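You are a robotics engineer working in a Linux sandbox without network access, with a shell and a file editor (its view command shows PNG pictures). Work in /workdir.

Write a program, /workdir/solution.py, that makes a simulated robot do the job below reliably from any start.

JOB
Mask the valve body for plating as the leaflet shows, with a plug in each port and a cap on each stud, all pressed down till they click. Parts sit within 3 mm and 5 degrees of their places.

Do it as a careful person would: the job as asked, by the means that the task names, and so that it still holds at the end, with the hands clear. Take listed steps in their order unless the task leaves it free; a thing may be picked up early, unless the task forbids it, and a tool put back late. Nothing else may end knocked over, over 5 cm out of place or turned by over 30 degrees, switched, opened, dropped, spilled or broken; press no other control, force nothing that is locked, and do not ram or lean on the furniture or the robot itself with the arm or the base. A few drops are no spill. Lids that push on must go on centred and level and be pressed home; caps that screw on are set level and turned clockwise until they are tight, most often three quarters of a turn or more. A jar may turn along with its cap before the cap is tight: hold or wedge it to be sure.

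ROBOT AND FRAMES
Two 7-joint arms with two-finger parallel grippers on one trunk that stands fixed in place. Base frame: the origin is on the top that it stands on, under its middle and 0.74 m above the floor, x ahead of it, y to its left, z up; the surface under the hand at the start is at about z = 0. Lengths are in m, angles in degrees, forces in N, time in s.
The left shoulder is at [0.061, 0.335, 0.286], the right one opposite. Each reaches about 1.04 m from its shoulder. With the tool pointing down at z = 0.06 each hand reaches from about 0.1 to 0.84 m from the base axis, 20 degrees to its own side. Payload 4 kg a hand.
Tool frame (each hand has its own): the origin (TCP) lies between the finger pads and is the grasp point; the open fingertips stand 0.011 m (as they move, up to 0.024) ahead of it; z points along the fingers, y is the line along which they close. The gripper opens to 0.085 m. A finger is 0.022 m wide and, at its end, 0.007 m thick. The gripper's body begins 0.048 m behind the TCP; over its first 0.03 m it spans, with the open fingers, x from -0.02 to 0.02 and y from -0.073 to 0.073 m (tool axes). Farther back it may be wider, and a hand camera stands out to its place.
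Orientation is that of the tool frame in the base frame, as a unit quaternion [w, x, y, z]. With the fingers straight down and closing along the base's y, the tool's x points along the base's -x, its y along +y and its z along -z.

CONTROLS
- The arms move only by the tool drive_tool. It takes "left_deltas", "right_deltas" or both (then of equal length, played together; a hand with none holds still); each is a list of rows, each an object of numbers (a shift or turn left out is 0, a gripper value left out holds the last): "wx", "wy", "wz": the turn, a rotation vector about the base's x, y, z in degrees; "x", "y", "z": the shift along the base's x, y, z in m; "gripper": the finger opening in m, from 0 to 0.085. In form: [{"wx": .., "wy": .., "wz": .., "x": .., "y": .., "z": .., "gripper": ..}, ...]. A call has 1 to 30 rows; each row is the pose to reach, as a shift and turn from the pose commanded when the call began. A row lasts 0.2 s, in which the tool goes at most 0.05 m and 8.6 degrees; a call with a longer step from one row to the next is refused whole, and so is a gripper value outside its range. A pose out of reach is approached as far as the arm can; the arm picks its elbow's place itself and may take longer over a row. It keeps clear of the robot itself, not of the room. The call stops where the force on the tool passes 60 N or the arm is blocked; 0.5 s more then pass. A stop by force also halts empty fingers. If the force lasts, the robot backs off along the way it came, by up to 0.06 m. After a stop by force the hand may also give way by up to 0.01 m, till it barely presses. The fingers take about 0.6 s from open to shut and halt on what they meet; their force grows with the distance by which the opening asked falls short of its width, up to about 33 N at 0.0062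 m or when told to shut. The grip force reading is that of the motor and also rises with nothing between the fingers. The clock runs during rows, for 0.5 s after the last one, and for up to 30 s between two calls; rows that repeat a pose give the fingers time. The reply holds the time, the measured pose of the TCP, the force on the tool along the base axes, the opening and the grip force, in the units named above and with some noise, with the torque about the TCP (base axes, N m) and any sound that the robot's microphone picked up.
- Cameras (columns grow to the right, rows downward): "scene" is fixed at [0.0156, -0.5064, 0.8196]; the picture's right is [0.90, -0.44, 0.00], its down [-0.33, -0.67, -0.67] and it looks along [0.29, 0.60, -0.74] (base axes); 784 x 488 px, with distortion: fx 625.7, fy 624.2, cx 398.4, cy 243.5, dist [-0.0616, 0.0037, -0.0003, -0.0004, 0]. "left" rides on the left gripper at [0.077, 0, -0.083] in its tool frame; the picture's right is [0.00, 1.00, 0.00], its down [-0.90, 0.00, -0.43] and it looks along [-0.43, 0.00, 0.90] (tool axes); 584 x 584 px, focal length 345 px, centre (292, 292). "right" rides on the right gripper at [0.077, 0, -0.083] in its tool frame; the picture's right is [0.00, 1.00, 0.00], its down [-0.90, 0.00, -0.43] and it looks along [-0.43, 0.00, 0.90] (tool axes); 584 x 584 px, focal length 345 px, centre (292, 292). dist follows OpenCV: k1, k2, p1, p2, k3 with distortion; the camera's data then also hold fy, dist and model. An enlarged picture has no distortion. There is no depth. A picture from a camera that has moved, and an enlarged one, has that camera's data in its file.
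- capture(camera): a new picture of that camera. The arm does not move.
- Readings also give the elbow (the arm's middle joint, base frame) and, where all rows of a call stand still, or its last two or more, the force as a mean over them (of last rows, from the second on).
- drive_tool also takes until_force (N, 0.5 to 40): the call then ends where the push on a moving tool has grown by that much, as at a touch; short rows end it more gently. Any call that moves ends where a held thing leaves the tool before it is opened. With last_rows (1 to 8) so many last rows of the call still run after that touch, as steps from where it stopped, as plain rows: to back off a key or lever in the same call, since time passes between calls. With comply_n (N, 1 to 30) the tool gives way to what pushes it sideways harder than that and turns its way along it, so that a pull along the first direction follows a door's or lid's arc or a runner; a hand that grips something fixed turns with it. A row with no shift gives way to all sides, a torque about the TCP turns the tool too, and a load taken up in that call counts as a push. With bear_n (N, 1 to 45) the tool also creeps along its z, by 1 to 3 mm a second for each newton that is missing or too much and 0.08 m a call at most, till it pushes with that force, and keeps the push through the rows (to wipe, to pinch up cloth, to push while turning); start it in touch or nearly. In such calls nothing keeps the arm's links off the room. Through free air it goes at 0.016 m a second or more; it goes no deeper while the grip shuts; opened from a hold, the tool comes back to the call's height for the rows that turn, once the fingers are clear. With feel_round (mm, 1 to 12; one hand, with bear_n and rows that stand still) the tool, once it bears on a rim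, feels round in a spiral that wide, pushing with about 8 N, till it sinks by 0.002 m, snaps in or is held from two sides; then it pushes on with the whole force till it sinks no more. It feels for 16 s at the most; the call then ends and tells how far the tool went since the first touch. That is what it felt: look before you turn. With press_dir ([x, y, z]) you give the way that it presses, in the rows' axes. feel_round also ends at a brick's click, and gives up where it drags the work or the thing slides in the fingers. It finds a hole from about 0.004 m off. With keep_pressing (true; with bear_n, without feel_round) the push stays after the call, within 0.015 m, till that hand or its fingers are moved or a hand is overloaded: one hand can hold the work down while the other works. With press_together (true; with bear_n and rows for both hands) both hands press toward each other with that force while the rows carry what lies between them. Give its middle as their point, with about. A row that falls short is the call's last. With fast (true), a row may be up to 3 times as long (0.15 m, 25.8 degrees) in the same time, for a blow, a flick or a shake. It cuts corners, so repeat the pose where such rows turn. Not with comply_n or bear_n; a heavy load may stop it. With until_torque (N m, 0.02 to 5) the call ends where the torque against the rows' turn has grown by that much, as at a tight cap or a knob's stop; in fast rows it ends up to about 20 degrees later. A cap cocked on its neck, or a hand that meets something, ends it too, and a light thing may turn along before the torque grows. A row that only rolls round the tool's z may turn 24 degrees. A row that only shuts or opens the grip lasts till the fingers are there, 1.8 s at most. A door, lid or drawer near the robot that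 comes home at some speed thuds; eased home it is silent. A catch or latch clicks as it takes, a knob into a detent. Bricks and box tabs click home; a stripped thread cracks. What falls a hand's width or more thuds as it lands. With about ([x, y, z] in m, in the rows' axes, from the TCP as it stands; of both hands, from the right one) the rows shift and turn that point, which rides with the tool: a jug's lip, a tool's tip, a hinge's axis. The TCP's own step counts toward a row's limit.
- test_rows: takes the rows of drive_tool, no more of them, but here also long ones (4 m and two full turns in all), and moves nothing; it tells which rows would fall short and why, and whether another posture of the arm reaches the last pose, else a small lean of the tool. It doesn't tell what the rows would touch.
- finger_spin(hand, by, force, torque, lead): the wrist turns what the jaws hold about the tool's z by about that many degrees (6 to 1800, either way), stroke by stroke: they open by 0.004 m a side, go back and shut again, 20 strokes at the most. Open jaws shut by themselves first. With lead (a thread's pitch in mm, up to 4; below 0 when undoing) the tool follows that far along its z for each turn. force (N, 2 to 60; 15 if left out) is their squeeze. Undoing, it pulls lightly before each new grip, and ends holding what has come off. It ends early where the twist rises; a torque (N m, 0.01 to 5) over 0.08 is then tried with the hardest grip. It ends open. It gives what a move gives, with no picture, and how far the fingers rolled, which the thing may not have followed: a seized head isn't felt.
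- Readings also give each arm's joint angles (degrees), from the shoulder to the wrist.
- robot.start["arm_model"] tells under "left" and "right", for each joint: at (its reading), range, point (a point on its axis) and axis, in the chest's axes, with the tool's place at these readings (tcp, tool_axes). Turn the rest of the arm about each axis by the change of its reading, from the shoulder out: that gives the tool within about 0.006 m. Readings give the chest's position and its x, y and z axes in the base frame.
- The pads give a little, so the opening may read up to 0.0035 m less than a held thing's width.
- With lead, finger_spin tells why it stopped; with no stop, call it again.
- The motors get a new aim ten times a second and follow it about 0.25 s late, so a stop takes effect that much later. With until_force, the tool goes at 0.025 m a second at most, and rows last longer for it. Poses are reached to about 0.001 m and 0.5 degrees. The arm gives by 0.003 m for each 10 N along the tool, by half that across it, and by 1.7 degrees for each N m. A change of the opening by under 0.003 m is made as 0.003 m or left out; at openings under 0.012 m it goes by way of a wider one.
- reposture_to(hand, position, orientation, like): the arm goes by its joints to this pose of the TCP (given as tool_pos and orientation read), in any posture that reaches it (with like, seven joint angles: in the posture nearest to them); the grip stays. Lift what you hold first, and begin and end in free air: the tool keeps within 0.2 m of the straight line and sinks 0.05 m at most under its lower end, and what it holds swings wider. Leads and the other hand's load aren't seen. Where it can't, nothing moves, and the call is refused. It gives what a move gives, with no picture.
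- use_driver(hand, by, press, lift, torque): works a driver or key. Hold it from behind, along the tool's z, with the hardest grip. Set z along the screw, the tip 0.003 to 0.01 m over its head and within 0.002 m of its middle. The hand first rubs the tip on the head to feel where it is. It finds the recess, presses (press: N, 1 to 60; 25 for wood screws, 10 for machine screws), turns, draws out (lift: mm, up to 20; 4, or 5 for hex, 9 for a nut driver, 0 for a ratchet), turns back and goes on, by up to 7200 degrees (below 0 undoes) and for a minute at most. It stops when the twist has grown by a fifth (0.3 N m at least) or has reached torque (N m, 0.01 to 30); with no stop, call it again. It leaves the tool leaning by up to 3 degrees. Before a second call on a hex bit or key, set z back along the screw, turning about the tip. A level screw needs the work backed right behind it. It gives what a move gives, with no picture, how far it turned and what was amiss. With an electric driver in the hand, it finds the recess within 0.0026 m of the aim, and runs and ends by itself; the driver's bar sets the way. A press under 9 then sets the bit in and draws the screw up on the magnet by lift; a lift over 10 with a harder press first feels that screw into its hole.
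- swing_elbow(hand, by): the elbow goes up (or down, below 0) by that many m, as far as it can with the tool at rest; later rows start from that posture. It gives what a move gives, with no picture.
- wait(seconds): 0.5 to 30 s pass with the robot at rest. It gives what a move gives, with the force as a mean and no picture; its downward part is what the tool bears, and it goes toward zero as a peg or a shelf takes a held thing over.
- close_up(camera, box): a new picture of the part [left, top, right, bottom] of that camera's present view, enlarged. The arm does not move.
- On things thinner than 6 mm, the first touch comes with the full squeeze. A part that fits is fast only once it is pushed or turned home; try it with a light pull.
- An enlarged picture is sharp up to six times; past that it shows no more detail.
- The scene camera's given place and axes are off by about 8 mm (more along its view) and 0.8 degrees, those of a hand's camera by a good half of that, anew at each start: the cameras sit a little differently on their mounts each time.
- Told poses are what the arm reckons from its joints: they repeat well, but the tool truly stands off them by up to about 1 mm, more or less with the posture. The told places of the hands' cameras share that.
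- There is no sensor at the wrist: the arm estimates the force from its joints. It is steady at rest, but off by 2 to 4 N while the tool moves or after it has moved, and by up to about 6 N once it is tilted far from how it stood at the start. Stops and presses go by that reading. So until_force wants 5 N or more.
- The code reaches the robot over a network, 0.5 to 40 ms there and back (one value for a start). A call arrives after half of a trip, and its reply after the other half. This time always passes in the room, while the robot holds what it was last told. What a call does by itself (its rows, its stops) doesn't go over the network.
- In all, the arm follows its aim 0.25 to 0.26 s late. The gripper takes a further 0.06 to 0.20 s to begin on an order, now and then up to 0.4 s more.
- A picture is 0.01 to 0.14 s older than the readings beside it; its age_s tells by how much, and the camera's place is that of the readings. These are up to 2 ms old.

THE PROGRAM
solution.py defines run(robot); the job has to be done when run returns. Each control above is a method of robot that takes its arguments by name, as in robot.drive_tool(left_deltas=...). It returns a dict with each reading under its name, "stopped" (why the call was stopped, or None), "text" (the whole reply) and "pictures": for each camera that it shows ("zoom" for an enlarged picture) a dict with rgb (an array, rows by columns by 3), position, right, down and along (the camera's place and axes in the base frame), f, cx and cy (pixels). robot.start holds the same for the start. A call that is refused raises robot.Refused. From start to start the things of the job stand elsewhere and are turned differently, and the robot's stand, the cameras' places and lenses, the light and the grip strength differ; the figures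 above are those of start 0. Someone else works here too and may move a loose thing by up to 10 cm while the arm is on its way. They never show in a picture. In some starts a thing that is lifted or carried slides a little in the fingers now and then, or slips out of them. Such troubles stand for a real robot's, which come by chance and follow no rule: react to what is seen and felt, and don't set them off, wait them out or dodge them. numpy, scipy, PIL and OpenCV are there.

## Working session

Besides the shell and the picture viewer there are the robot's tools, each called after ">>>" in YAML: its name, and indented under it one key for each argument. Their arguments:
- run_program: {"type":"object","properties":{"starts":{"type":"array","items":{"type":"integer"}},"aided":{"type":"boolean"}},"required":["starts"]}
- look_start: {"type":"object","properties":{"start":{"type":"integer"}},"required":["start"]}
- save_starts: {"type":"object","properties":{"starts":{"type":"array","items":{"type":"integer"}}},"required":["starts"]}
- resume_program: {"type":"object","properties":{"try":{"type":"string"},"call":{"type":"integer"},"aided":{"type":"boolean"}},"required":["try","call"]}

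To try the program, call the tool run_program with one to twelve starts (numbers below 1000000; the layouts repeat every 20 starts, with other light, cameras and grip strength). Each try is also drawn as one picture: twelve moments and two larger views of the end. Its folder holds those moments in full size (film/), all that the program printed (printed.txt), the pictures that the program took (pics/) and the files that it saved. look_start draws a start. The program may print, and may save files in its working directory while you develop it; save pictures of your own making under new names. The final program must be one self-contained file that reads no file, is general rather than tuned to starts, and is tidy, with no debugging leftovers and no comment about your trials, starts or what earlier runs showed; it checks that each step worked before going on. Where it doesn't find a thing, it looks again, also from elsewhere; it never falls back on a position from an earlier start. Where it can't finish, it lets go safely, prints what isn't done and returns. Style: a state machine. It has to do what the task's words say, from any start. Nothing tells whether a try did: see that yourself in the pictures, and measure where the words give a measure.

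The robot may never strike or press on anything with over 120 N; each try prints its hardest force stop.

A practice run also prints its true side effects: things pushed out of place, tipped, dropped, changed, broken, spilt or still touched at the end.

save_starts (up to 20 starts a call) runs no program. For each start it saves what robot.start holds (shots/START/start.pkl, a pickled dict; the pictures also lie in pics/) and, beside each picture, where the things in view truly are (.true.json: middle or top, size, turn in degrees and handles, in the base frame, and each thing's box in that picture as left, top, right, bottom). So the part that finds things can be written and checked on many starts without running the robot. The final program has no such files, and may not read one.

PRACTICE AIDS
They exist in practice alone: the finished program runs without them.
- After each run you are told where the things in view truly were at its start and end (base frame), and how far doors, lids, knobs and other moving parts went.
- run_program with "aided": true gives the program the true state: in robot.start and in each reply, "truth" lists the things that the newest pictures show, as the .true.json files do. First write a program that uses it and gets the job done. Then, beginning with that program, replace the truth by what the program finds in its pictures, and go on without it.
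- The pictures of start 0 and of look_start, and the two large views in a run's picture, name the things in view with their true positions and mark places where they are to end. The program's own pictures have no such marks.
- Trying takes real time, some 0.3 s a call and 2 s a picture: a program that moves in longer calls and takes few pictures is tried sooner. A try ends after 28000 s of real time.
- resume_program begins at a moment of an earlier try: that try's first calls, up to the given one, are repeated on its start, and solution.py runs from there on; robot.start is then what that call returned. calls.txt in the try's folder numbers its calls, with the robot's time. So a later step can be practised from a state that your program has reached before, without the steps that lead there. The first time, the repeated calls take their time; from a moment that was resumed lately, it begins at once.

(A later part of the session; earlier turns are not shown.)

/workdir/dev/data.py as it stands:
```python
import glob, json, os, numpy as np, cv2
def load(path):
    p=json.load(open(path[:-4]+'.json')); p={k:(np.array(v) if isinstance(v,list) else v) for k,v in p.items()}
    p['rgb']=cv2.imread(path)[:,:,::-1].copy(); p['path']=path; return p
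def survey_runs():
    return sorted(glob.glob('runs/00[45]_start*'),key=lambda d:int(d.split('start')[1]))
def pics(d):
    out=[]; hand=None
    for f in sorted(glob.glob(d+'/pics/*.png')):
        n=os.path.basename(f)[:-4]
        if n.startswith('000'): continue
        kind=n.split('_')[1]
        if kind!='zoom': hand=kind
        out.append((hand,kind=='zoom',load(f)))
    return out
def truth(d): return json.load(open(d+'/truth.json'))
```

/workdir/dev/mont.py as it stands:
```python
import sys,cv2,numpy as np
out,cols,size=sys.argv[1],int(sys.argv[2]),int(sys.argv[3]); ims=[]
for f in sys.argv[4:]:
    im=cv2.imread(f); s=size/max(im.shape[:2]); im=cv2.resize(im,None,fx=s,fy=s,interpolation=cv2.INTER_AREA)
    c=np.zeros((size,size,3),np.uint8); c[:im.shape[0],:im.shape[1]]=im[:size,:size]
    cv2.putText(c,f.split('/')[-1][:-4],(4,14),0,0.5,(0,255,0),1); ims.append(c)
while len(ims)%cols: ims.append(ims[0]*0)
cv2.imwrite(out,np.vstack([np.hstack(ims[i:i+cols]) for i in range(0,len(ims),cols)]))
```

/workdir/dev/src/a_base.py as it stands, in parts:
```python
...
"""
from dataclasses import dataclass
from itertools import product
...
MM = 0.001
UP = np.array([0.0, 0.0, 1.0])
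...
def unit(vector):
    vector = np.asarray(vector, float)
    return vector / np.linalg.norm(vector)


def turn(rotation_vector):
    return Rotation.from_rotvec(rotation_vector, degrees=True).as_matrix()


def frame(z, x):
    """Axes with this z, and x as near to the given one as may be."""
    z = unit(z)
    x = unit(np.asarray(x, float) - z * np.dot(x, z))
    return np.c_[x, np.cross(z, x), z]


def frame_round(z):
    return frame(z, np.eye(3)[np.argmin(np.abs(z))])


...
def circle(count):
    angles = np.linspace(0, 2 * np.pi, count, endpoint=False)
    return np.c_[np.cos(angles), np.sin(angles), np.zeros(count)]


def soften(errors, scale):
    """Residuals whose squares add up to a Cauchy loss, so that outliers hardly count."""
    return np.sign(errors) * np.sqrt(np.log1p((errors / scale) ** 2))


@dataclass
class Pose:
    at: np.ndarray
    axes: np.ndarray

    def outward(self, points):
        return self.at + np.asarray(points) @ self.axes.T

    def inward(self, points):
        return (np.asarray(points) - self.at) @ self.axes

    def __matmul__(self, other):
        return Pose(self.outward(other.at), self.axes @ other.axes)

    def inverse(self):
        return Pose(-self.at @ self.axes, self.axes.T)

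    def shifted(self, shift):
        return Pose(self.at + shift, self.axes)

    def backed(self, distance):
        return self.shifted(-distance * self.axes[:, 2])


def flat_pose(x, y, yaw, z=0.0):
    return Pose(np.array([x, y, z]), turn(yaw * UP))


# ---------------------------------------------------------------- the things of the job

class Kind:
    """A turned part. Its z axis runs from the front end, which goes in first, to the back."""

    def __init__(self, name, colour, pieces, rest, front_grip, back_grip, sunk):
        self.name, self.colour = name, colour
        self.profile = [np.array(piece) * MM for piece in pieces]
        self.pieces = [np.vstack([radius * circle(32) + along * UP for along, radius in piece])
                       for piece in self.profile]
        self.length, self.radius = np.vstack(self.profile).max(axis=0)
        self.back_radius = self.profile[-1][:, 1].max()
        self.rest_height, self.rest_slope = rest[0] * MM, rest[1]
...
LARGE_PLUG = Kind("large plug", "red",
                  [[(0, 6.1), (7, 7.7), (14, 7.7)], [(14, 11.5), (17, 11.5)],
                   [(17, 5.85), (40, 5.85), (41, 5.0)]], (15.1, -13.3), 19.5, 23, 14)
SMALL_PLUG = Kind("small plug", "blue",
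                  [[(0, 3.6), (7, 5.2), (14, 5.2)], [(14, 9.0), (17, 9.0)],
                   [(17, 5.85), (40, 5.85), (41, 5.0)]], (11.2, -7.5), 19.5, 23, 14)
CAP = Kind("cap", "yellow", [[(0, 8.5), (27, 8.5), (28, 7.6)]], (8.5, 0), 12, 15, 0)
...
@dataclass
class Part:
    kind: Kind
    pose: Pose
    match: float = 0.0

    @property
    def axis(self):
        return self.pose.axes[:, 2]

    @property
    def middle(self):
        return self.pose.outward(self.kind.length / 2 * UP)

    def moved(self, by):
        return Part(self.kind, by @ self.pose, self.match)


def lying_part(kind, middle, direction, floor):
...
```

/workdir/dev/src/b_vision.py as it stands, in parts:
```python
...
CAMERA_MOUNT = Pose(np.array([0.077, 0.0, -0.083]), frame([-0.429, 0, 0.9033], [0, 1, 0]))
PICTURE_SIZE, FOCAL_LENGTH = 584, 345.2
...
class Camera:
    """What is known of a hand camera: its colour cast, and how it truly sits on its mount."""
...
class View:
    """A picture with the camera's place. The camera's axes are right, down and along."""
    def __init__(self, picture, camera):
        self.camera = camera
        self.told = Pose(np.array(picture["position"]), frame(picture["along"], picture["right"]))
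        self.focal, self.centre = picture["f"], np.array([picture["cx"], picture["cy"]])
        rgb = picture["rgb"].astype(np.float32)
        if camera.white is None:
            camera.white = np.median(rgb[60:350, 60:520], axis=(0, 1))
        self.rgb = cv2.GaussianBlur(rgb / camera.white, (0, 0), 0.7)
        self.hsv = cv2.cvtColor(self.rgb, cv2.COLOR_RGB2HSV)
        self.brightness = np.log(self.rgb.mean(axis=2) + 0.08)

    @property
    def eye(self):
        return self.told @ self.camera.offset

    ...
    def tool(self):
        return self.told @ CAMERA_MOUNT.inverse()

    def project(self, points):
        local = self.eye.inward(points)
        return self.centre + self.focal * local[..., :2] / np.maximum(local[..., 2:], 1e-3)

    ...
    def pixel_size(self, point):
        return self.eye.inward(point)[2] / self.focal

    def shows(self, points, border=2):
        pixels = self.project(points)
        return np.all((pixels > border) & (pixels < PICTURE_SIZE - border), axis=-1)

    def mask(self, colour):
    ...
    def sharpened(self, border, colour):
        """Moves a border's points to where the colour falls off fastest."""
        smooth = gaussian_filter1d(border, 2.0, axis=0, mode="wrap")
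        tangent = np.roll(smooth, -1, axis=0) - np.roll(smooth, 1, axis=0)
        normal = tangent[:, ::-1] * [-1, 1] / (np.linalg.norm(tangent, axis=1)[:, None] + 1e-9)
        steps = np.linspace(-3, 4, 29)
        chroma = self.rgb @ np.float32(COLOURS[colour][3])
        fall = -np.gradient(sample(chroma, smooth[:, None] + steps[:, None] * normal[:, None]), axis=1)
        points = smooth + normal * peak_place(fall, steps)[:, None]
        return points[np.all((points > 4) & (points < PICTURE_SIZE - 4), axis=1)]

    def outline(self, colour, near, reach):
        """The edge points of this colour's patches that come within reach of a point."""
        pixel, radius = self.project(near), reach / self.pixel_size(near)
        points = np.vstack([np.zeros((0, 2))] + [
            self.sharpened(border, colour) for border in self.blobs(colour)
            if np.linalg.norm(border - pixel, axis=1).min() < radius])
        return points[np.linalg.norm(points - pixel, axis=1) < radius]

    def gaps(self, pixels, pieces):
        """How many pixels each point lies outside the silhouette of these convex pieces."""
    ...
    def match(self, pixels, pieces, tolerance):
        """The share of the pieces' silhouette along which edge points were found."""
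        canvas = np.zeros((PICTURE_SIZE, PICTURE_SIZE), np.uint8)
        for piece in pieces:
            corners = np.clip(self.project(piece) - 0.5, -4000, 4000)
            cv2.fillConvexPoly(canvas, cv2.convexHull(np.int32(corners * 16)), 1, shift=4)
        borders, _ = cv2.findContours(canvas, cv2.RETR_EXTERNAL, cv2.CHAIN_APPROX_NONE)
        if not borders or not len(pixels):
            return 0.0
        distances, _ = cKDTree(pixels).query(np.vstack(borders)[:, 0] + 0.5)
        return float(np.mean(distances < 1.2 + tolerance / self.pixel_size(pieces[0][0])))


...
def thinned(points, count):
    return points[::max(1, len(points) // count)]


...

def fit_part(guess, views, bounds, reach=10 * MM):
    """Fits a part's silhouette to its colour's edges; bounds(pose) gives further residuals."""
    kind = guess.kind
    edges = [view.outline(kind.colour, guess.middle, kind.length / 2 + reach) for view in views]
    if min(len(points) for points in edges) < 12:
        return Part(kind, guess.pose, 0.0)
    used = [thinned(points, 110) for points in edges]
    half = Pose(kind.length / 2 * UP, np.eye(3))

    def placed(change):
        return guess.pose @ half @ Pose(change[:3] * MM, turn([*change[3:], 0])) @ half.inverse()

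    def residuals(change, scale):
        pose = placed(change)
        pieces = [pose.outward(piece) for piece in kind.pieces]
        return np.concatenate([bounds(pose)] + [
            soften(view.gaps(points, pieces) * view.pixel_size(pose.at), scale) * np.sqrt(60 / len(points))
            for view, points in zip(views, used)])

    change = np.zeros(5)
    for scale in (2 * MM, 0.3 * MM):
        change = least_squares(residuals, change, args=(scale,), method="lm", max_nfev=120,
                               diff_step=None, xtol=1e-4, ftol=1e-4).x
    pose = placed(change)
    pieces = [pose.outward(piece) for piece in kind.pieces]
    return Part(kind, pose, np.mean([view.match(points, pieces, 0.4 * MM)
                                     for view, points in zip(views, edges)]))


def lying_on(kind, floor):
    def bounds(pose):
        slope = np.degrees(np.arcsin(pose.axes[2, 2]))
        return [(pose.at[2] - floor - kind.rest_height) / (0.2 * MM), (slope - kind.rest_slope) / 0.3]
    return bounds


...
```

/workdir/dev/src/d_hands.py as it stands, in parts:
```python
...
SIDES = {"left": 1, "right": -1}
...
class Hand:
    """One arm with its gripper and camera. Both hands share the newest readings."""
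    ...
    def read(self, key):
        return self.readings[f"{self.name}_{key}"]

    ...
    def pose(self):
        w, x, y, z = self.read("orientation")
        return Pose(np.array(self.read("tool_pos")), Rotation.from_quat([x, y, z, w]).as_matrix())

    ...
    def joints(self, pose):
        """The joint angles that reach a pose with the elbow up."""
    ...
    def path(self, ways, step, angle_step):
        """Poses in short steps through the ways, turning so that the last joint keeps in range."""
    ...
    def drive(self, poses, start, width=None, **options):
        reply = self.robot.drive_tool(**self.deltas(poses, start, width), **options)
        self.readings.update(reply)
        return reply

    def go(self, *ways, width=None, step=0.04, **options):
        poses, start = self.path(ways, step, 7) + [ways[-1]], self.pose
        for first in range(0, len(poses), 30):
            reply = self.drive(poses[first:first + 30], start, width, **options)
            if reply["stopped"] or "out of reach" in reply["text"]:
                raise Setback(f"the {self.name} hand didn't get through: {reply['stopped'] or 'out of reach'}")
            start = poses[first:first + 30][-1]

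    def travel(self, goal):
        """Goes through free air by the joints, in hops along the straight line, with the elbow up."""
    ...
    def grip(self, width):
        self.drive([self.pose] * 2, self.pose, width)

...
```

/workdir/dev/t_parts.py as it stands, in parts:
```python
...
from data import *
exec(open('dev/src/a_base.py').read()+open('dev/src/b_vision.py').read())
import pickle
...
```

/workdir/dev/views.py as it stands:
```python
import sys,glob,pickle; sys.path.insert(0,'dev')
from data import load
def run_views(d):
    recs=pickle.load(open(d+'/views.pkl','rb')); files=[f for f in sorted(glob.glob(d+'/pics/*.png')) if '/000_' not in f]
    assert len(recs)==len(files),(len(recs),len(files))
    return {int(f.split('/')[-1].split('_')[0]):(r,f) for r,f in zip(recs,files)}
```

View /workdir/dev/a.png

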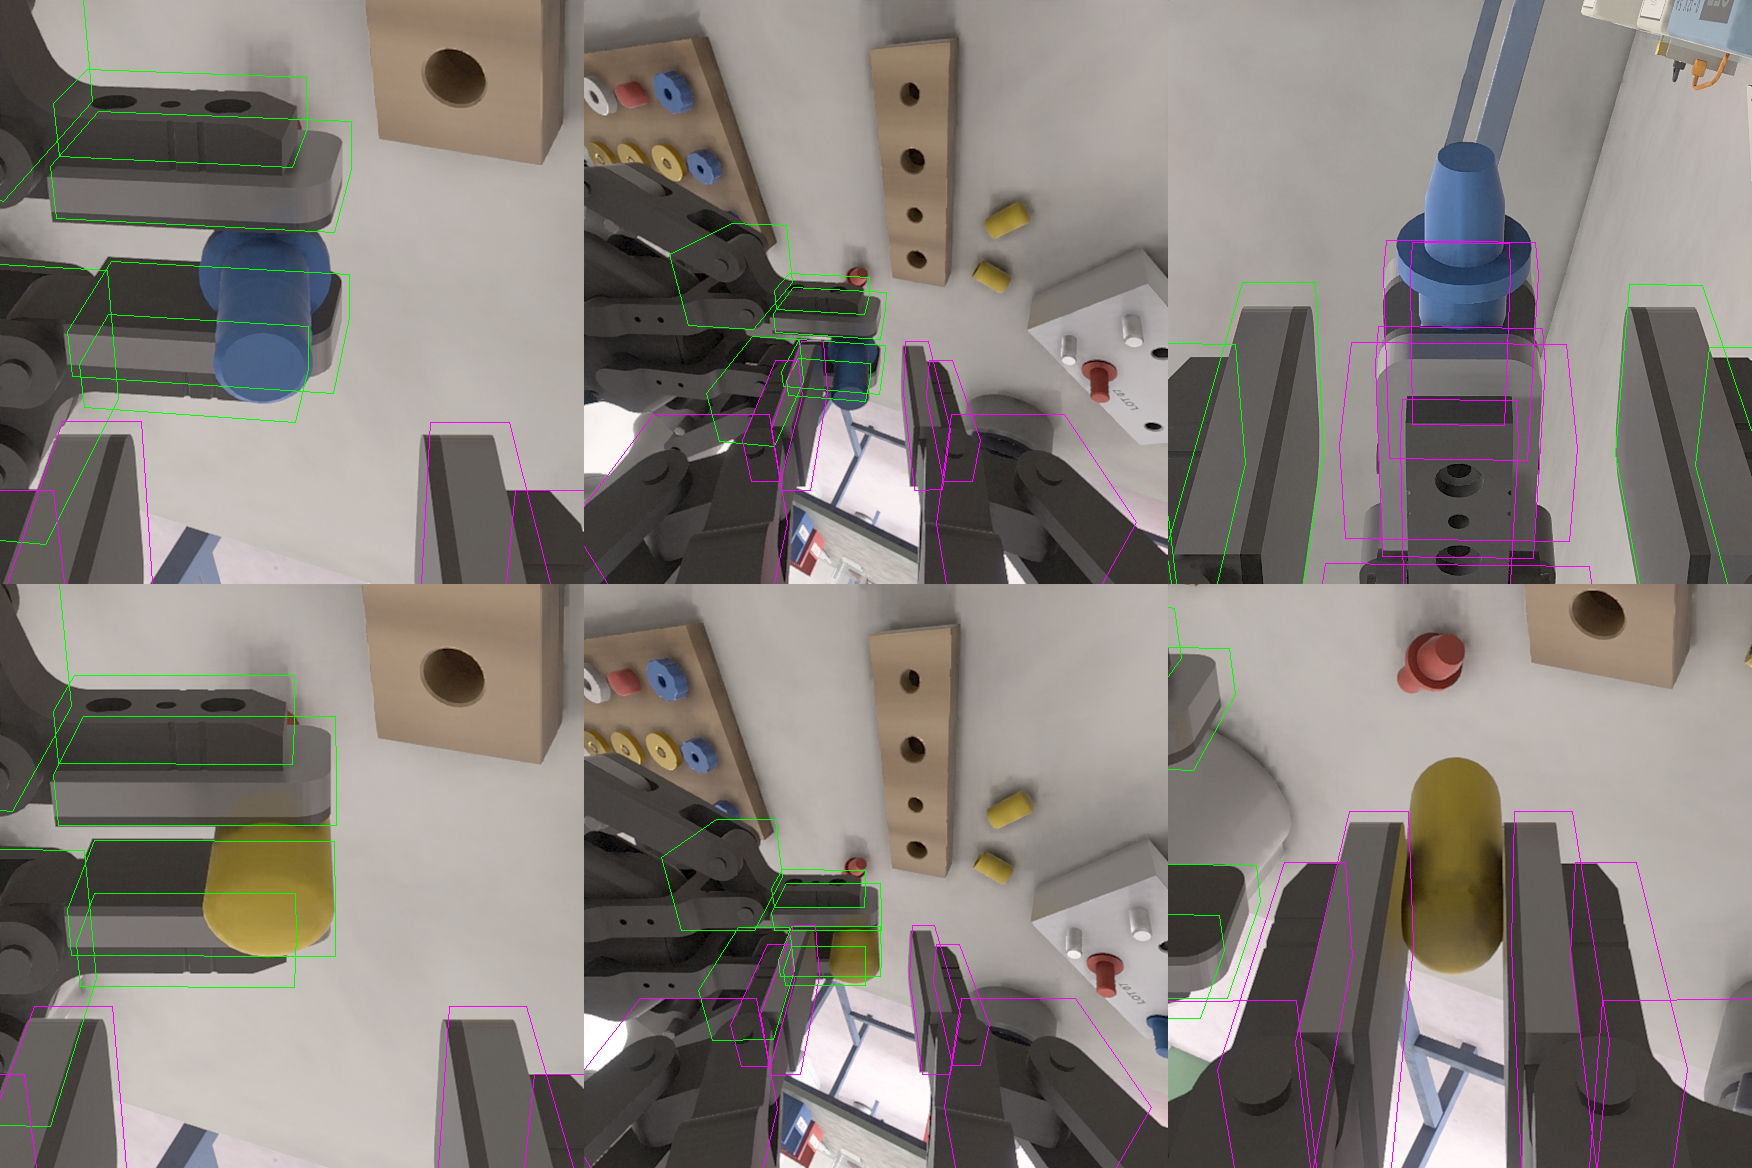

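```bash
cd /workdir
python3 - <<'EOF'
s=open('dev/src/a_base.py').read()
s=s.replace('''# ---------------------------------------------------------------- the things of the job
''','''@dataclass
class Solid:
    """A box with three half sizes, or a cylinder along z with its radius and half length."""
    pose: Pose
    half: np.ndarray

    def distance(self, points):
        local = np.abs(self.pose.inward(points))
        if len(self.half) == 2:
            local = np.stack([np.hypot(local[..., 0], local[..., 1]), local[..., 2]], axis=-1)
        excess = local - self.half
        return np.linalg.norm(np.maximum(excess, 0), axis=-1) + np.minimum(excess.max(axis=-1), 0)

    def surface(self, spacing):
        if len(self.half) == 2:
            rings = product(np.linspace(-1, 1, int(2 * self.half[1] / spacing) + 2), circle(16))
            return self.pose.outward([self.half[1] * along * UP + self.half[0] * out for along, out in rings])
        grid = np.array(list(product(*[np.linspace(-1, 1, int(2 * half / spacing) + 2) for half in self.half])))
        return self.pose.outward(grid[np.abs(grid).max(axis=1) == 1] * self.half)

    def moved(self, by):
        return Solid(by @ self.pose, self.half)


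def box(one_corner, other_corner):
    corners = np.array([one_corner, other_corner], float)
    return Solid(Pose(corners.mean(axis=0), np.eye(3)), np.ptp(corners, axis=0) / 2)


def rod(start, end, radius):
    start, end = np.asarray(start, float), np.asarray(end, float)
    return Solid(Pose((start + end) / 2, frame_round(end - start)), np.array([radius, np.linalg.norm(end - start) / 2]))


# ---------------------------------------------------------------- the gripper

PAD_HALF_WIDTH = 11 * MM


def tip_ahead(width):
    """How far the fingertips stand ahead of the TCP at this opening."""
    return np.sqrt(0.0575 ** 2 - (width / 2 - 0.0057) ** 2) - 0.033


def finger_solids(width, side):
    """The pad, its carrier and the links of one finger, in the tool frame."""
    root = np.array([0, side * width / 2, tip_ahead(width)])
    return [box(root + np.array([-x, side * inner, -front]) * MM, root + np.array([x, side * outer, -back]) * MM)
            for x, inner, outer, front, back in [(11, 0, 7.5, 0, 37.5), (7.5, 7.5, 14, 6, 37.5),
                                                 (14, 4, 22, 34, 44), (19.5, 6, 31, 44, 64)]]


# The knuckles, the boxes on either side of the palm (one holds the camera) and the wrist.
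HAND_SOLIDS = [box((-0.02, -0.07, -0.048), (0.02, 0.07, -0.1)), box((-0.06, -0.02, -0.083), (0, 0.02, -0.135)),
               box((0, -0.025, -0.068), (0.1, 0.025, -0.12)), box((0, -0.045, -0.12), (0.08, 0.045, -0.17)),
               rod((0, 0, -0.075), (0, 0, -0.15), 0.04), rod((0, 0, -0.15), (0, 0, -0.36), 0.048)]


# ---------------------------------------------------------------- the things of the job
''')
s=s.replace('''    def moved(self, by):
        return Part(self.kind, by @ self.pose, self.match)
''','''    @property
    def pieces(self):
        return [self.pose.outward(piece) for piece in self.kind.pieces]

    @property
    def solids(self):
        return [rod(piece[0, 0] * UP, piece[-1, 0] * UP, piece[:, 1].max()).moved(self.pose)
                for piece in self.kind.profile]

    def moved(self, by):
        return Part(self.kind, by @ self.pose, self.match)
''')
open('dev/src/a_base.py','w').write(s)

s=open('dev/src/b_vision.py').read()
s=s.replace('''        self.brightness = np.log(self.rgb.mean(axis=2) + 0.08)
''','''        self.brightness = np.log(self.rgb.mean(axis=2) + 0.08)
        self.hidden = np.pad(np.zeros((PICTURE_SIZE - 6,) * 2, np.uint8), 3, constant_values=1)
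''')
s=s.replace('''    def shows(self, points, border=2):
        pixels = self.project(points)
        return np.all((pixels > border) & (pixels < PICTURE_SIZE - border), axis=-1)
''','''    def paint(self, canvas, pieces):
        for piece in pieces:
            corners = np.clip(self.project(piece) - 0.5, -4000, 4000)
            cv2.fillConvexPoly(canvas, cv2.convexHull(np.int32(corners * 16)), 1, shift=4)
        return canvas

    def hide_fingers(self, tool, width):
        """Marks where fingers cover or mirror what they hold; one that stands behind it does neither."""
        for side in (-1, 1):
            if side * tool.inward(self.eye.at)[1] > -0.03:
                solids = [Solid(tool @ solid.pose, solid.half + 1.2 * MM) for solid in finger_solids(width, side)]
                self.paint(self.hidden, [solid.surface(1.0) for solid in solids])

    def clear_at(self, pixels):
        pixels = np.clip(pixels, 0, PICTURE_SIZE - 1).astype(int)
        return self.hidden[pixels[..., 1], pixels[..., 0]] == 0

    def shows(self, points):
        return self.clear_at(self.project(points))
''')
s=s.replace('''        return points[np.all((points > 4) & (points < PICTURE_SIZE - 4), axis=1)]
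''','''        return points[self.clear_at(points)]
''')
s=s.replace('''        canvas = np.zeros((PICTURE_SIZE, PICTURE_SIZE), np.uint8)
        for piece in pieces:
            corners = np.clip(self.project(piece) - 0.5, -4000, 4000)
            cv2.fillConvexPoly(canvas, cv2.convexHull(np.int32(corners * 16)), 1, shift=4)
        borders, _ = cv2.findContours(canvas, cv2.RETR_EXTERNAL, cv2.CHAIN_APPROX_NONE)
        if not borders or not len(pixels):
            return 0.0
        distances, _ = cKDTree(pixels).query(np.vstack(borders)[:, 0] + 0.5)
        return float(np.mean(distances < 1.2 + tolerance / self.pixel_size(pieces[0][0])))
''','''        canvas = self.paint(np.zeros_like(self.hidden), pieces)
        borders, _ = cv2.findContours(canvas, cv2.RETR_EXTERNAL, cv2.CHAIN_APPROX_NONE)
        if not borders or not len(pixels):
            return 0.0
        border = np.vstack(borders)[:, 0] + 0.5
        distances, _ = cKDTree(pixels).query(border[self.clear_at(border)])
        found = np.sum(distances < 1.2 + tolerance / self.pixel_size(pieces[0][0]))
        return float(found / max(len(distances), 0.3 * len(border)))
''')
open('dev/src/b_vision.py','w').write(s)
EOF
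cat > dev/t_hand.py <<'EOF'
import sys; sys.path.insert(0,'dev')
from views import *
exec(''.join(open(f'dev/src/{n}.py').read() for n in ('a_base','b_vision','d_hands')))
np.set_printoptions(precision=2,suppress=True,linewidth=190)
V=run_views('runs/008_start0')
def mk(n):
    r,f=V[n]; p=load(f); cam=Camera(); cam.white=r['white']; cam.offset=Pose(*r['off']); v=View(p,cam); v.raw=p['rgb']
    H={name:Hand(None,name,r['rd']) for name in SIDES}
    for h in H.values():
        if np.linalg.norm(h.pose.at-v.eye.at)<0.25: v.hide_fingers(h.pose,h.width)
    return v,H
def draw(v,part):
    im=(255*(v.raw[:,:,::-1]/255.)**.55).astype(np.uint8); im[v.hidden>0]=im[v.hidden>0]*0.8+40
    b,_=cv2.findContours(v.paint(np.zeros_like(v.hidden),part.pieces),cv2.RETR_EXTERNAL,cv2.CHAIN_APPROX_NONE); cv2.drawContours(im,b,-1,(255,255,255),1)
    for x,y in v.outline(part.kind.colour,part.middle,0.035): im[int(y),int(x)]=(0,255,0)
    return im[60:500,120:470]
def near(guess,shift,tilt):
    def b(pose): return np.r_[(Part(guess.kind,pose).middle-guess.middle)/shift,np.degrees(pose.axes[:,2]-guess.axis)/tilt]
    return b
keys=sorted(V); z=[k for k in keys if k>60]; ims=[]
for i,(kind,hA) in enumerate([(LARGE_PLUG,([8.95,-.11,12.9],[-.97,0,.23])),(SMALL_PLUG,([9.14,-.18,15.9],[-.99,0,.12])),(CAP,([1.11,-.29,18.1],[-1,0,0]))]):
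    k=z[14*i:14*i+14]; row=[]
    for who,ns in (('left',[k[2]]),('left',[k[3],k[4]]),('right',[k[7],k[8]]),('right',[k[8]]),('right',[k[10]])):
        vs=[mk(n) for n in ns]; tool=vs[0][1][who].pose; vs=[v for v,_ in vs]
        g=Part(kind,Pose(np.array(hA[0])*MM,frame_round(hA[1])) if who=='left' else Pose((kind.back_grip+.0245)*UP,frame_round(-UP))).moved(tool)
        f=fit_part(g,vs,near(g,2*MM,4)); l=f.moved(tool.inverse()); print(kind.name,who,ns,'%.2f'%f.match,l.pose.at*1e3,l.axis)
        if ns!=[k[8]]: row+=[draw(v,f) for v in vs]
    ims.append(np.hstack(row))
cv2.imwrite('dev/a.png',np.vstack(ims))
EOF
python3 dev/t_hand.py
```

```text
large plug left [80] 0.75 [ 5.87  1.64 16.12] [-0.98  0.    0.2 ]
large plug left [90, 91] 0.75 [ 9.53  0.68 10.97] [-0.97  0.    0.23]
large plug right [103, 104] 0.80 [-0.16 -1.49 48.39] [ 0.01 -0.05 -1.  ]
large plug right [104] 0.70 [-0.06 -1.43 48.44] [ 0.   -0.05 -1.  ]
large plug right [112] 0.73 [-0.31 -1.85 50.54] [-0.03 -0.04 -1.  ]
small plug left [159] 0.98 [ 8.08  1.13 16.15] [-0.99 -0.    0.1 ]
small plug left [169, 170] 0.89 [ 9.25  0.12 11.93] [-0.99 -0.01  0.15]
small plug right [181, 182] 0.86 [ 0.47 -0.74 49.1 ] [-0.01 -0.07 -1.  ]
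small plug right [182] 0.74 [ 0.21 -0.72 49.76] [-0.03 -0.07 -1.  ]
small plug right [190] 0.76 [ 1.73 -1.2  50.97] [-0.02 -0.03 -1.  ]
cap left [239] 0.70 [ 3.1   3.44 19.43] [-0.99  0.03 -0.12]
cap left [248, 249] 0.77 [ 4.05  4.32 14.93] [-0.99 -0.13  0.03]
cap right [260, 261] 0.75 [-0.62 -2.63 43.16] [ 0.   -0.06 -1.  ]
cap right [261] 0.43 [ 1.21 -2.86 41.12] [-0.02 -0.07 -1.  ]
cap right [269] 0.74 [ 1.38 -3.49 42.06] [-0.02 -0.03 -1.  ]
```

View /workdir/dev/a.png

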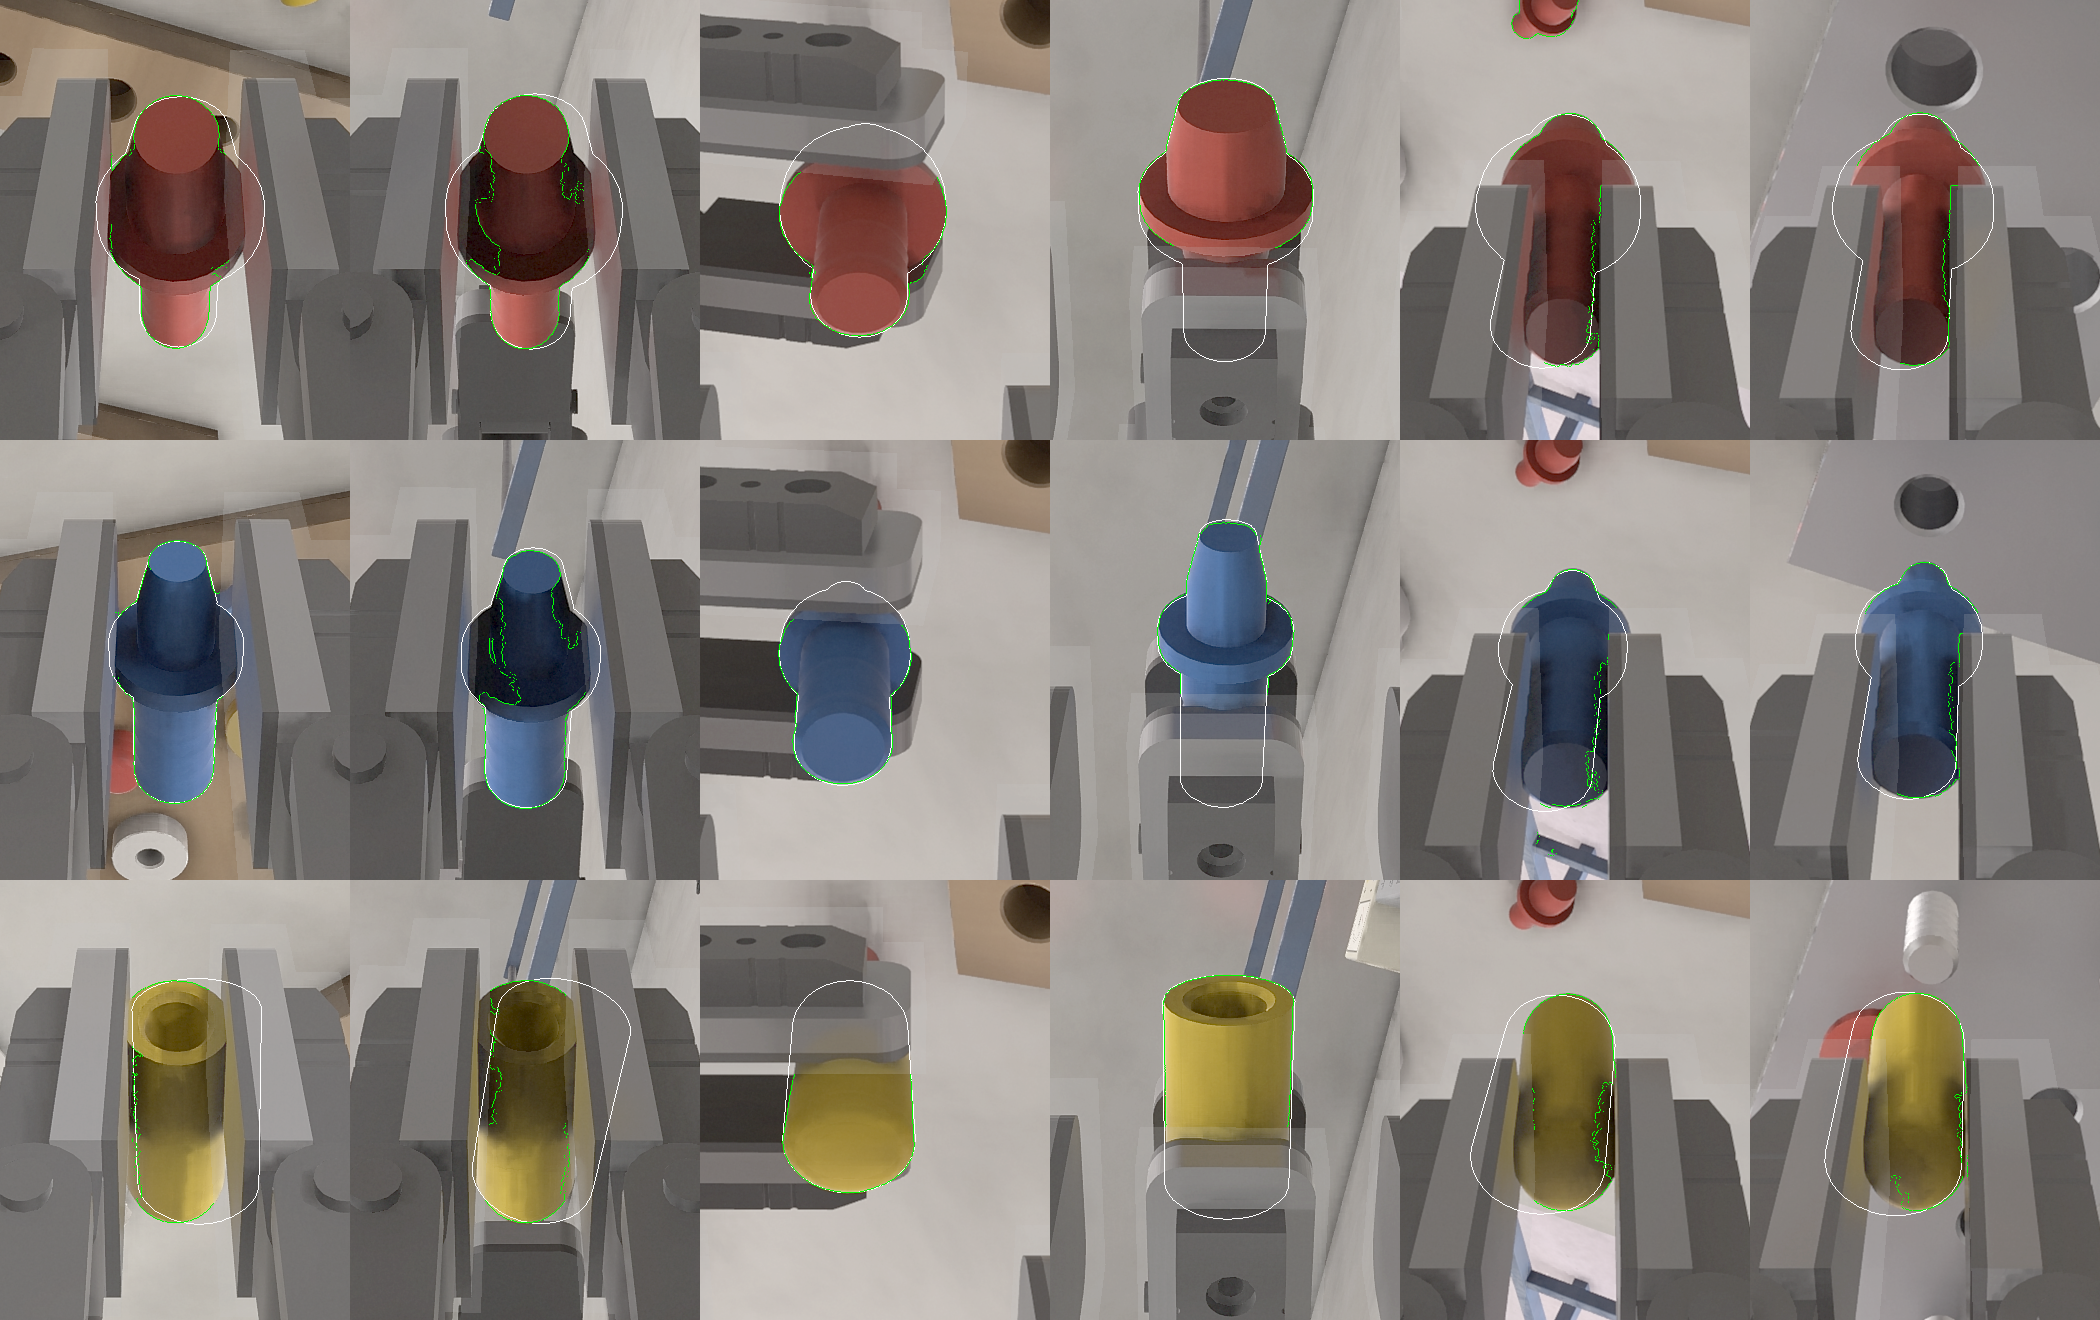

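```bash
cd /workdir && sed -n '48,62p' runs/008_start0/calls.txt | tr '\n' ';'; cat > dev/exp2.py <<'EOF'

np.set_printoptions(precision=2,suppress=True,linewidth=190)
def run(robot):
    rd=dict(robot.start); H={n:Hand(robot,n,rd) for n in SIDES}; A,B=H['left'],H['right']
    def st(h,tag): print(tag,h.name,'p',h.read('tool_pos'),'F',h.read('force'),'w',h.width)
    def snap():
        robot.close_up(camera='left',box=[192,250,392,450]); robot.close_up(camera='right',box=[222,200,362,340])
    st(A,'start'); G=A.pose; c=G.outward([0,0,0.015]); x=G.axes[:,0]
    look=unit(x*-0.9-UP*0.35); cam=Pose(c-look*0.2,frame(look,np.cross(-UP,look)*-1))
    for flip in (1,-1):
        cam=Pose(c-look*0.24,frame(look,np.cross(-UP,look)*flip)); T=cam@CAMERA_MOUNT.inverse(); print(T.at,T.axes[:,2],B.joints(T))
    cam=Pose(c-look*0.24,frame(look,np.cross(-UP,look)*-1))
    try: B.travel((cam@CAMERA_MOUNT.inverse()).shifted(0.15*UP)); B.go(cam@CAMERA_MOUNT.inverse())
    except Setback as e: print(e)
    snap(); A.grip(0.026); snap(); A.grip(0); st(A,'grip'); snap(); A.go(G.backed(0.005)); snap(); A.go(G); A.grip(0.037); snap()
    A.go(G.backed(0.05)); p=A.pose.shifted([0.04,0.03,0]); A.go(p,width=0.02); A.go(p.shifted(-0.047*UP))
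    for k in range(6): A.drive([A.pose.shifted(-0.0012*UP)]*3,A.pose); st(A,'down')
EOF
cat dev/src/a_base.py dev/src/b_vision.py dev/src/d_hands.py dev/exp2.py > solution.py; grep -n " 121\.[0-9] s" runs/008_start0/calls.txt
```

```text
48 104.4 s reposture_to;49 108.1 s reposture_to;50 108.1 s close_up;51 114.4 s reposture_to;52 115.9 s drive_tool;53 115.9 s close_up;54 116.9 s drive_tool;55 117.8 s drive_tool;56 118.8 s drive_tool;57 119.7 s drive_tool;58 121.6 s drive_tool;59 122.7 s drive_tool;60 124.4 s drive_tool;61 124.5 s close_up;62 128.2 s reposture_to;58:58 121.6 s drive_tool
```

>>> resume_program:
  try: "008_start0"
  call: 58

```text
start 0: the program ran to its end; ended at 144 s after 27 calls; force stops 0; side effects: none; picture: runs/009_start0/film.png
truly, at the start (base frame, m): valve body middle [0.173, -0.079, 0.032], turned 45.0 degrees; large masking plug middle [0.331, -0.006, 0.01], turned 162.0 degrees; large masking plug middle [0.186, 0.174, 0.01], turned 136.0 degrees; small masking plug middle [0.304, 0.165, 0.008], turned 20.0 degrees; small masking plug middle [0.414, -0.065, 0.008], turned 3.0 degrees; masking cap middle [0.217, 0.039, 0.009], turned 64.0 degrees; masking cap middle [0.342, -0.066, 0.009], turned 144.0 degrees; masking cap middle [0.271, 0.032, 0.009], turned 127.0 degrees; masking leaflet middle [0.573, -0.095, 0.133], turned -96.0 degrees; cap board middle [0.28, -0.22, 0.012], turned -90.0 degrees; red plug middle [0.37, -0.453, 0.007], turned 90.0 degrees; plug holder middle [0.295, 0.1, 0.011], turned -90.0 degrees; thumb nut middle [0.367, 0.306, 0.026], turned -90.0 degrees; thumb nut middle [0.305, 0.306, 0.026], turned -90.0 degrees; orange plug middle [0.29, -0.483, 0.007], turned 90.0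 degrees; rod cap middle [0.367, 0.362, 0.028], turned -90.0 degrees
truly, at the end (base frame, m): valve body middle [0.173, -0.079, 0.032], turned 45.0 degrees; large masking plug middle [0.33, -0.006, 0.01], turned 149.0 degrees; large masking plug middle [0.186, 0.174, 0.01], turned 136.0 degrees; small masking plug middle [0.304, 0.165, 0.008], turned 20.0 degrees; small masking plug middle [0.414, -0.065, 0.008], turned 3.0 degrees; masking cap middle [0.217, 0.039, 0.009], turned 64.0 degrees; masking cap middle [0.342, -0.066, 0.009], turned 144.0 degrees; masking cap middle [0.271, 0.032, 0.009], turned 127.0 degrees; plug holder middle [0.295, 0.1, 0.011], turned -90.0 degrees; cap board middle [0.28, -0.22, 0.012], turned -90.0 degrees; masking leaflet middle [0.573, -0.095, 0.133], turned -96.0 degrees; thumb nut middle [0.367, 0.306, 0.026], turned -90.0 degrees; thumb nut middle [0.305, 0.306, 0.026], turned -90.0 degrees; thumb nut middle [0.243, 0.306, 0.026], turned -90.0 degrees; rod cap middle [0.367, 0.362, 0.028], turned -90.0 degrees; contact disc middle [0.305, 0.362, 0.022], turned -90.0 degrees
start left p [0.333, -0.0164, 0.028] F [-1.4, 1.3, 1.0] w 0.0363
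[ 0.38 -0.14  0.03] [-0.31  0.95  0.07] [-14.56  85.1    0.    93.41 -57.15  94.94 178.74]
[ 0.37 -0.12  0.09] [-0.22  0.65 -0.73] [  1.13  39.02   0.   120.44 -55.77  52.42 -25.  ]
grip left p [0.3331, -0.0166, 0.0281] F [-1.6, 1.3, 1.2] w 0.0189
down left p [0.373, 0.0139, 0.0307] F [-2.5, -0.7, 2.1] w 0.0196
down left p [0.3729, 0.0138, 0.0298] F [-2.1, 0.1, 2.1] w 0.0196
down left p [0.3731, 0.0139, 0.0285] F [-1.8, 0.2, 1.6] w 0.0196
down left p [0.3729, 0.0138, 0.0274] F [-1.0, -0.2, 1.9] w 0.0196
down left p [0.3726, 0.0142, 0.0252] F [-1.0, 0.2, 2.6] w 0.0196
down left p [0.3729, 0.0138, 0.0241] F [-0.7, -0.5, 2.3] w 0.0196
```

```bash
cd /workdir && python3 dev/mont.py dev/a.png 6 330 $(ls runs/009_start0/pics/*zoom.png | tail -10 | awk 'NR%2==1' | head -3) $(ls runs/009_start0/pics/*zoom.png | tail -10 | awk 'NR%2==0' | head -3) $(ls runs/009_start0/pics/*zoom.png | tail -4)
```

```text
(no output)
```

View /workdir/dev/a.png

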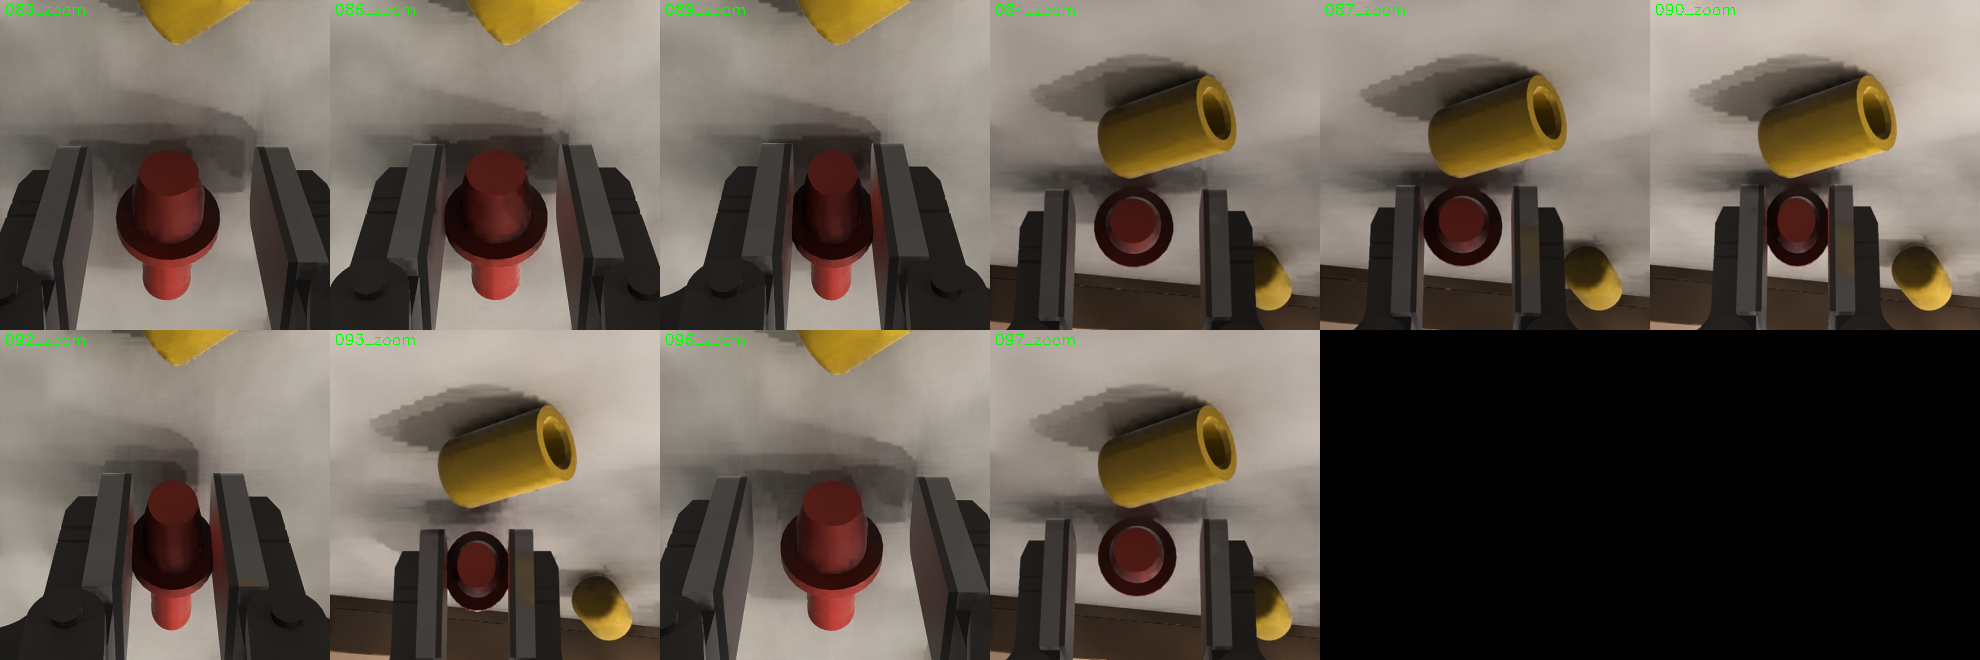

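```bash
cd /workdir && python3 - <<'EOF'
s=open('dev/src/a_base.py').read()
s=s.replace('''    pose: Pose
    match: float = 0.0
''','''    """match tells how well it fitted the pictures; squash is what a grip leaves of its width along y."""
    pose: Pose
    match: float = 0.0
    squash: float = 1.0
''').replace('''class Part:
    kind: Kind
    """match tells how well it fitted the pictures; squash is what a grip leaves of its width along y."""
''','''class Part:
    """match tells how well it fitted the pictures; squash is what a grip leaves of its width along y."""
    kind: Kind
''')
s=s.replace("return [self.pose.outward(piece) for piece in self.kind.pieces]","return [self.pose.outward(piece * [1, self.squash, 1]) for piece in self.kind.pieces]")
s=s.replace('''        return Part(self.kind, by @ self.pose, self.match)
''','''        return replace(self, pose=by @ self.pose)

    def squashed(self, direction, squash):
        axes = frame(self.axis, np.cross(direction, self.axis))
        return replace(self, pose=Pose(self.pose.at, axes), squash=min(squash, 1.0))
''').replace("from dataclasses import dataclass","from dataclasses import dataclass, replace")
open('dev/src/a_base.py','w').write(s)
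s=open('dev/src/b_vision.py').read()
a=s.index("def fit_part"); b=s.index("def lying_on")
s=s[:a]+'''def fit_part(guess, views, bounds, reach=10 * MM):
    """Fits a part's silhouette to its colour's edges; bounds(part) gives further residuals."""
    kind = guess.kind
    edges = [view.outline(kind.colour, guess.middle, kind.length / 2 + reach) for view in views]
    if min(len(points) for points in edges) < 12:
        return replace(guess, match=0.0)
    used = [thinned(points, 110) for points in edges]
    half = Pose(kind.length / 2 * UP, np.eye(3))

    def placed(change):
        return replace(guess, pose=guess.pose @ half @ Pose(change[:3] * MM, turn([*change[3:], 0])) @ half.inverse())

    def residuals(change, scale):
        part = placed(change)
        pieces = part.pieces
        return np.concatenate([bounds(part)] + [
            soften(view.gaps(points, pieces) * view.pixel_size(part.middle), scale) * np.sqrt(60 / len(points))
            for view, points in zip(views, used)])

    change = np.zeros(5)
    for scale in (2 * MM, 0.3 * MM):
        change = least_squares(residuals, change, args=(scale,), method="lm", max_nfev=120, xtol=1e-4, ftol=1e-4).x
    part = placed(change)
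    return replace(part, match=np.mean([view.match(points, part.pieces, 0.4 * MM)
                                        for view, points in zip(views, edges)]))


'''+s[b:]
s=s.replace('''def lying_on(kind, floor):
    def bounds(pose):
        slope = np.degrees(np.arcsin(pose.axes[2, 2]))
        return [(pose.at[2] - floor - kind.rest_height) / (0.2 * MM), (slope - kind.rest_slope) / 0.3]
''','''def lying_on(floor):
    def bounds(part):
        slope = np.degrees(np.arcsin(part.axis[2]))
        return [(part.pose.at[2] - floor - part.kind.rest_height) / (0.2 * MM), (slope - part.kind.rest_slope) / 0.3]
''')
open('dev/src/b_vision.py','w').write(s)
s=open('dev/t_hand.py').read()
s=s.replace("def b(pose): return np.r_[(Part(guess.kind,pose).middle-guess.middle)/shift,np.degrees(pose.axes[:,2]-guess.axis)/tilt]","def b(p): return np.r_[(p.middle-guess.middle)/shift,np.degrees(p.axis-guess.axis)/tilt]")
s=s.replace("tool=vs[0][1][who].pose;","tool=vs[0][1][who].pose; w=vs[0][1][who].width;").replace(".moved(tool)\n",".moved(tool).squashed(tool.axes[:,1],w/2/(kind.radius if who=='left' else kind.back_radius))\n")
open('dev/t_hand.py','w').write(s)
EOF
python3 dev/t_hand.py
```

```text
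large plug left [80] 0.98 [ 9.2   0.88 11.29] [-0.97  0.01  0.23]
large plug left [90, 91] 0.94 [ 9.36 -0.46 11.05] [-0.97  0.01  0.23]
large plug right [103, 104] 0.95 [-0.15 -0.99 48.52] [ 0.01 -0.04 -1.  ]
large plug right [104] 0.84 [-0.43 -0.96 49.32] [-0.01 -0.04 -1.  ]
large plug right [112] 0.88 [ 1.01 -1.65 48.54] [-0.   -0.02 -1.  ]
small plug left [159] 0.98 [ 9.79  1.07 13.69] [-0.99 -0.    0.12]
small plug left [169, 170] 0.93 [ 9.11 -0.11 11.94] [-0.99 -0.01  0.15]
small plug right [181, 182] 0.87 [ 0.46 -0.78 49.09] [-0.01 -0.06 -1.  ]
small plug right [182] 0.75 [ 0.37 -0.71 49.51] [-0.02 -0.07 -1.  ]
small plug right [190] 0.76 [ 2.03 -1.21 50.54] [-0.01 -0.03 -1.  ]
cap left [239] 0.79 [ 1.99  1.48 19.95] [-1.    0.02 -0.08]
cap left [248, 249] 0.86 [ 4.21  2.32 15.29] [-0.99 -0.11  0.01]
cap right [260, 261] 0.81 [-0.59 -1.25 43.12] [-0.   -0.06 -1.  ]
cap right [261] 0.71 [ 0.54 -1.18 41.37] [ 0.02 -0.1  -0.99]
cap right [269] 0.92 [ 1.25 -1.97 41.8 ] [ 0.02 -0.02 -1.  ]
```

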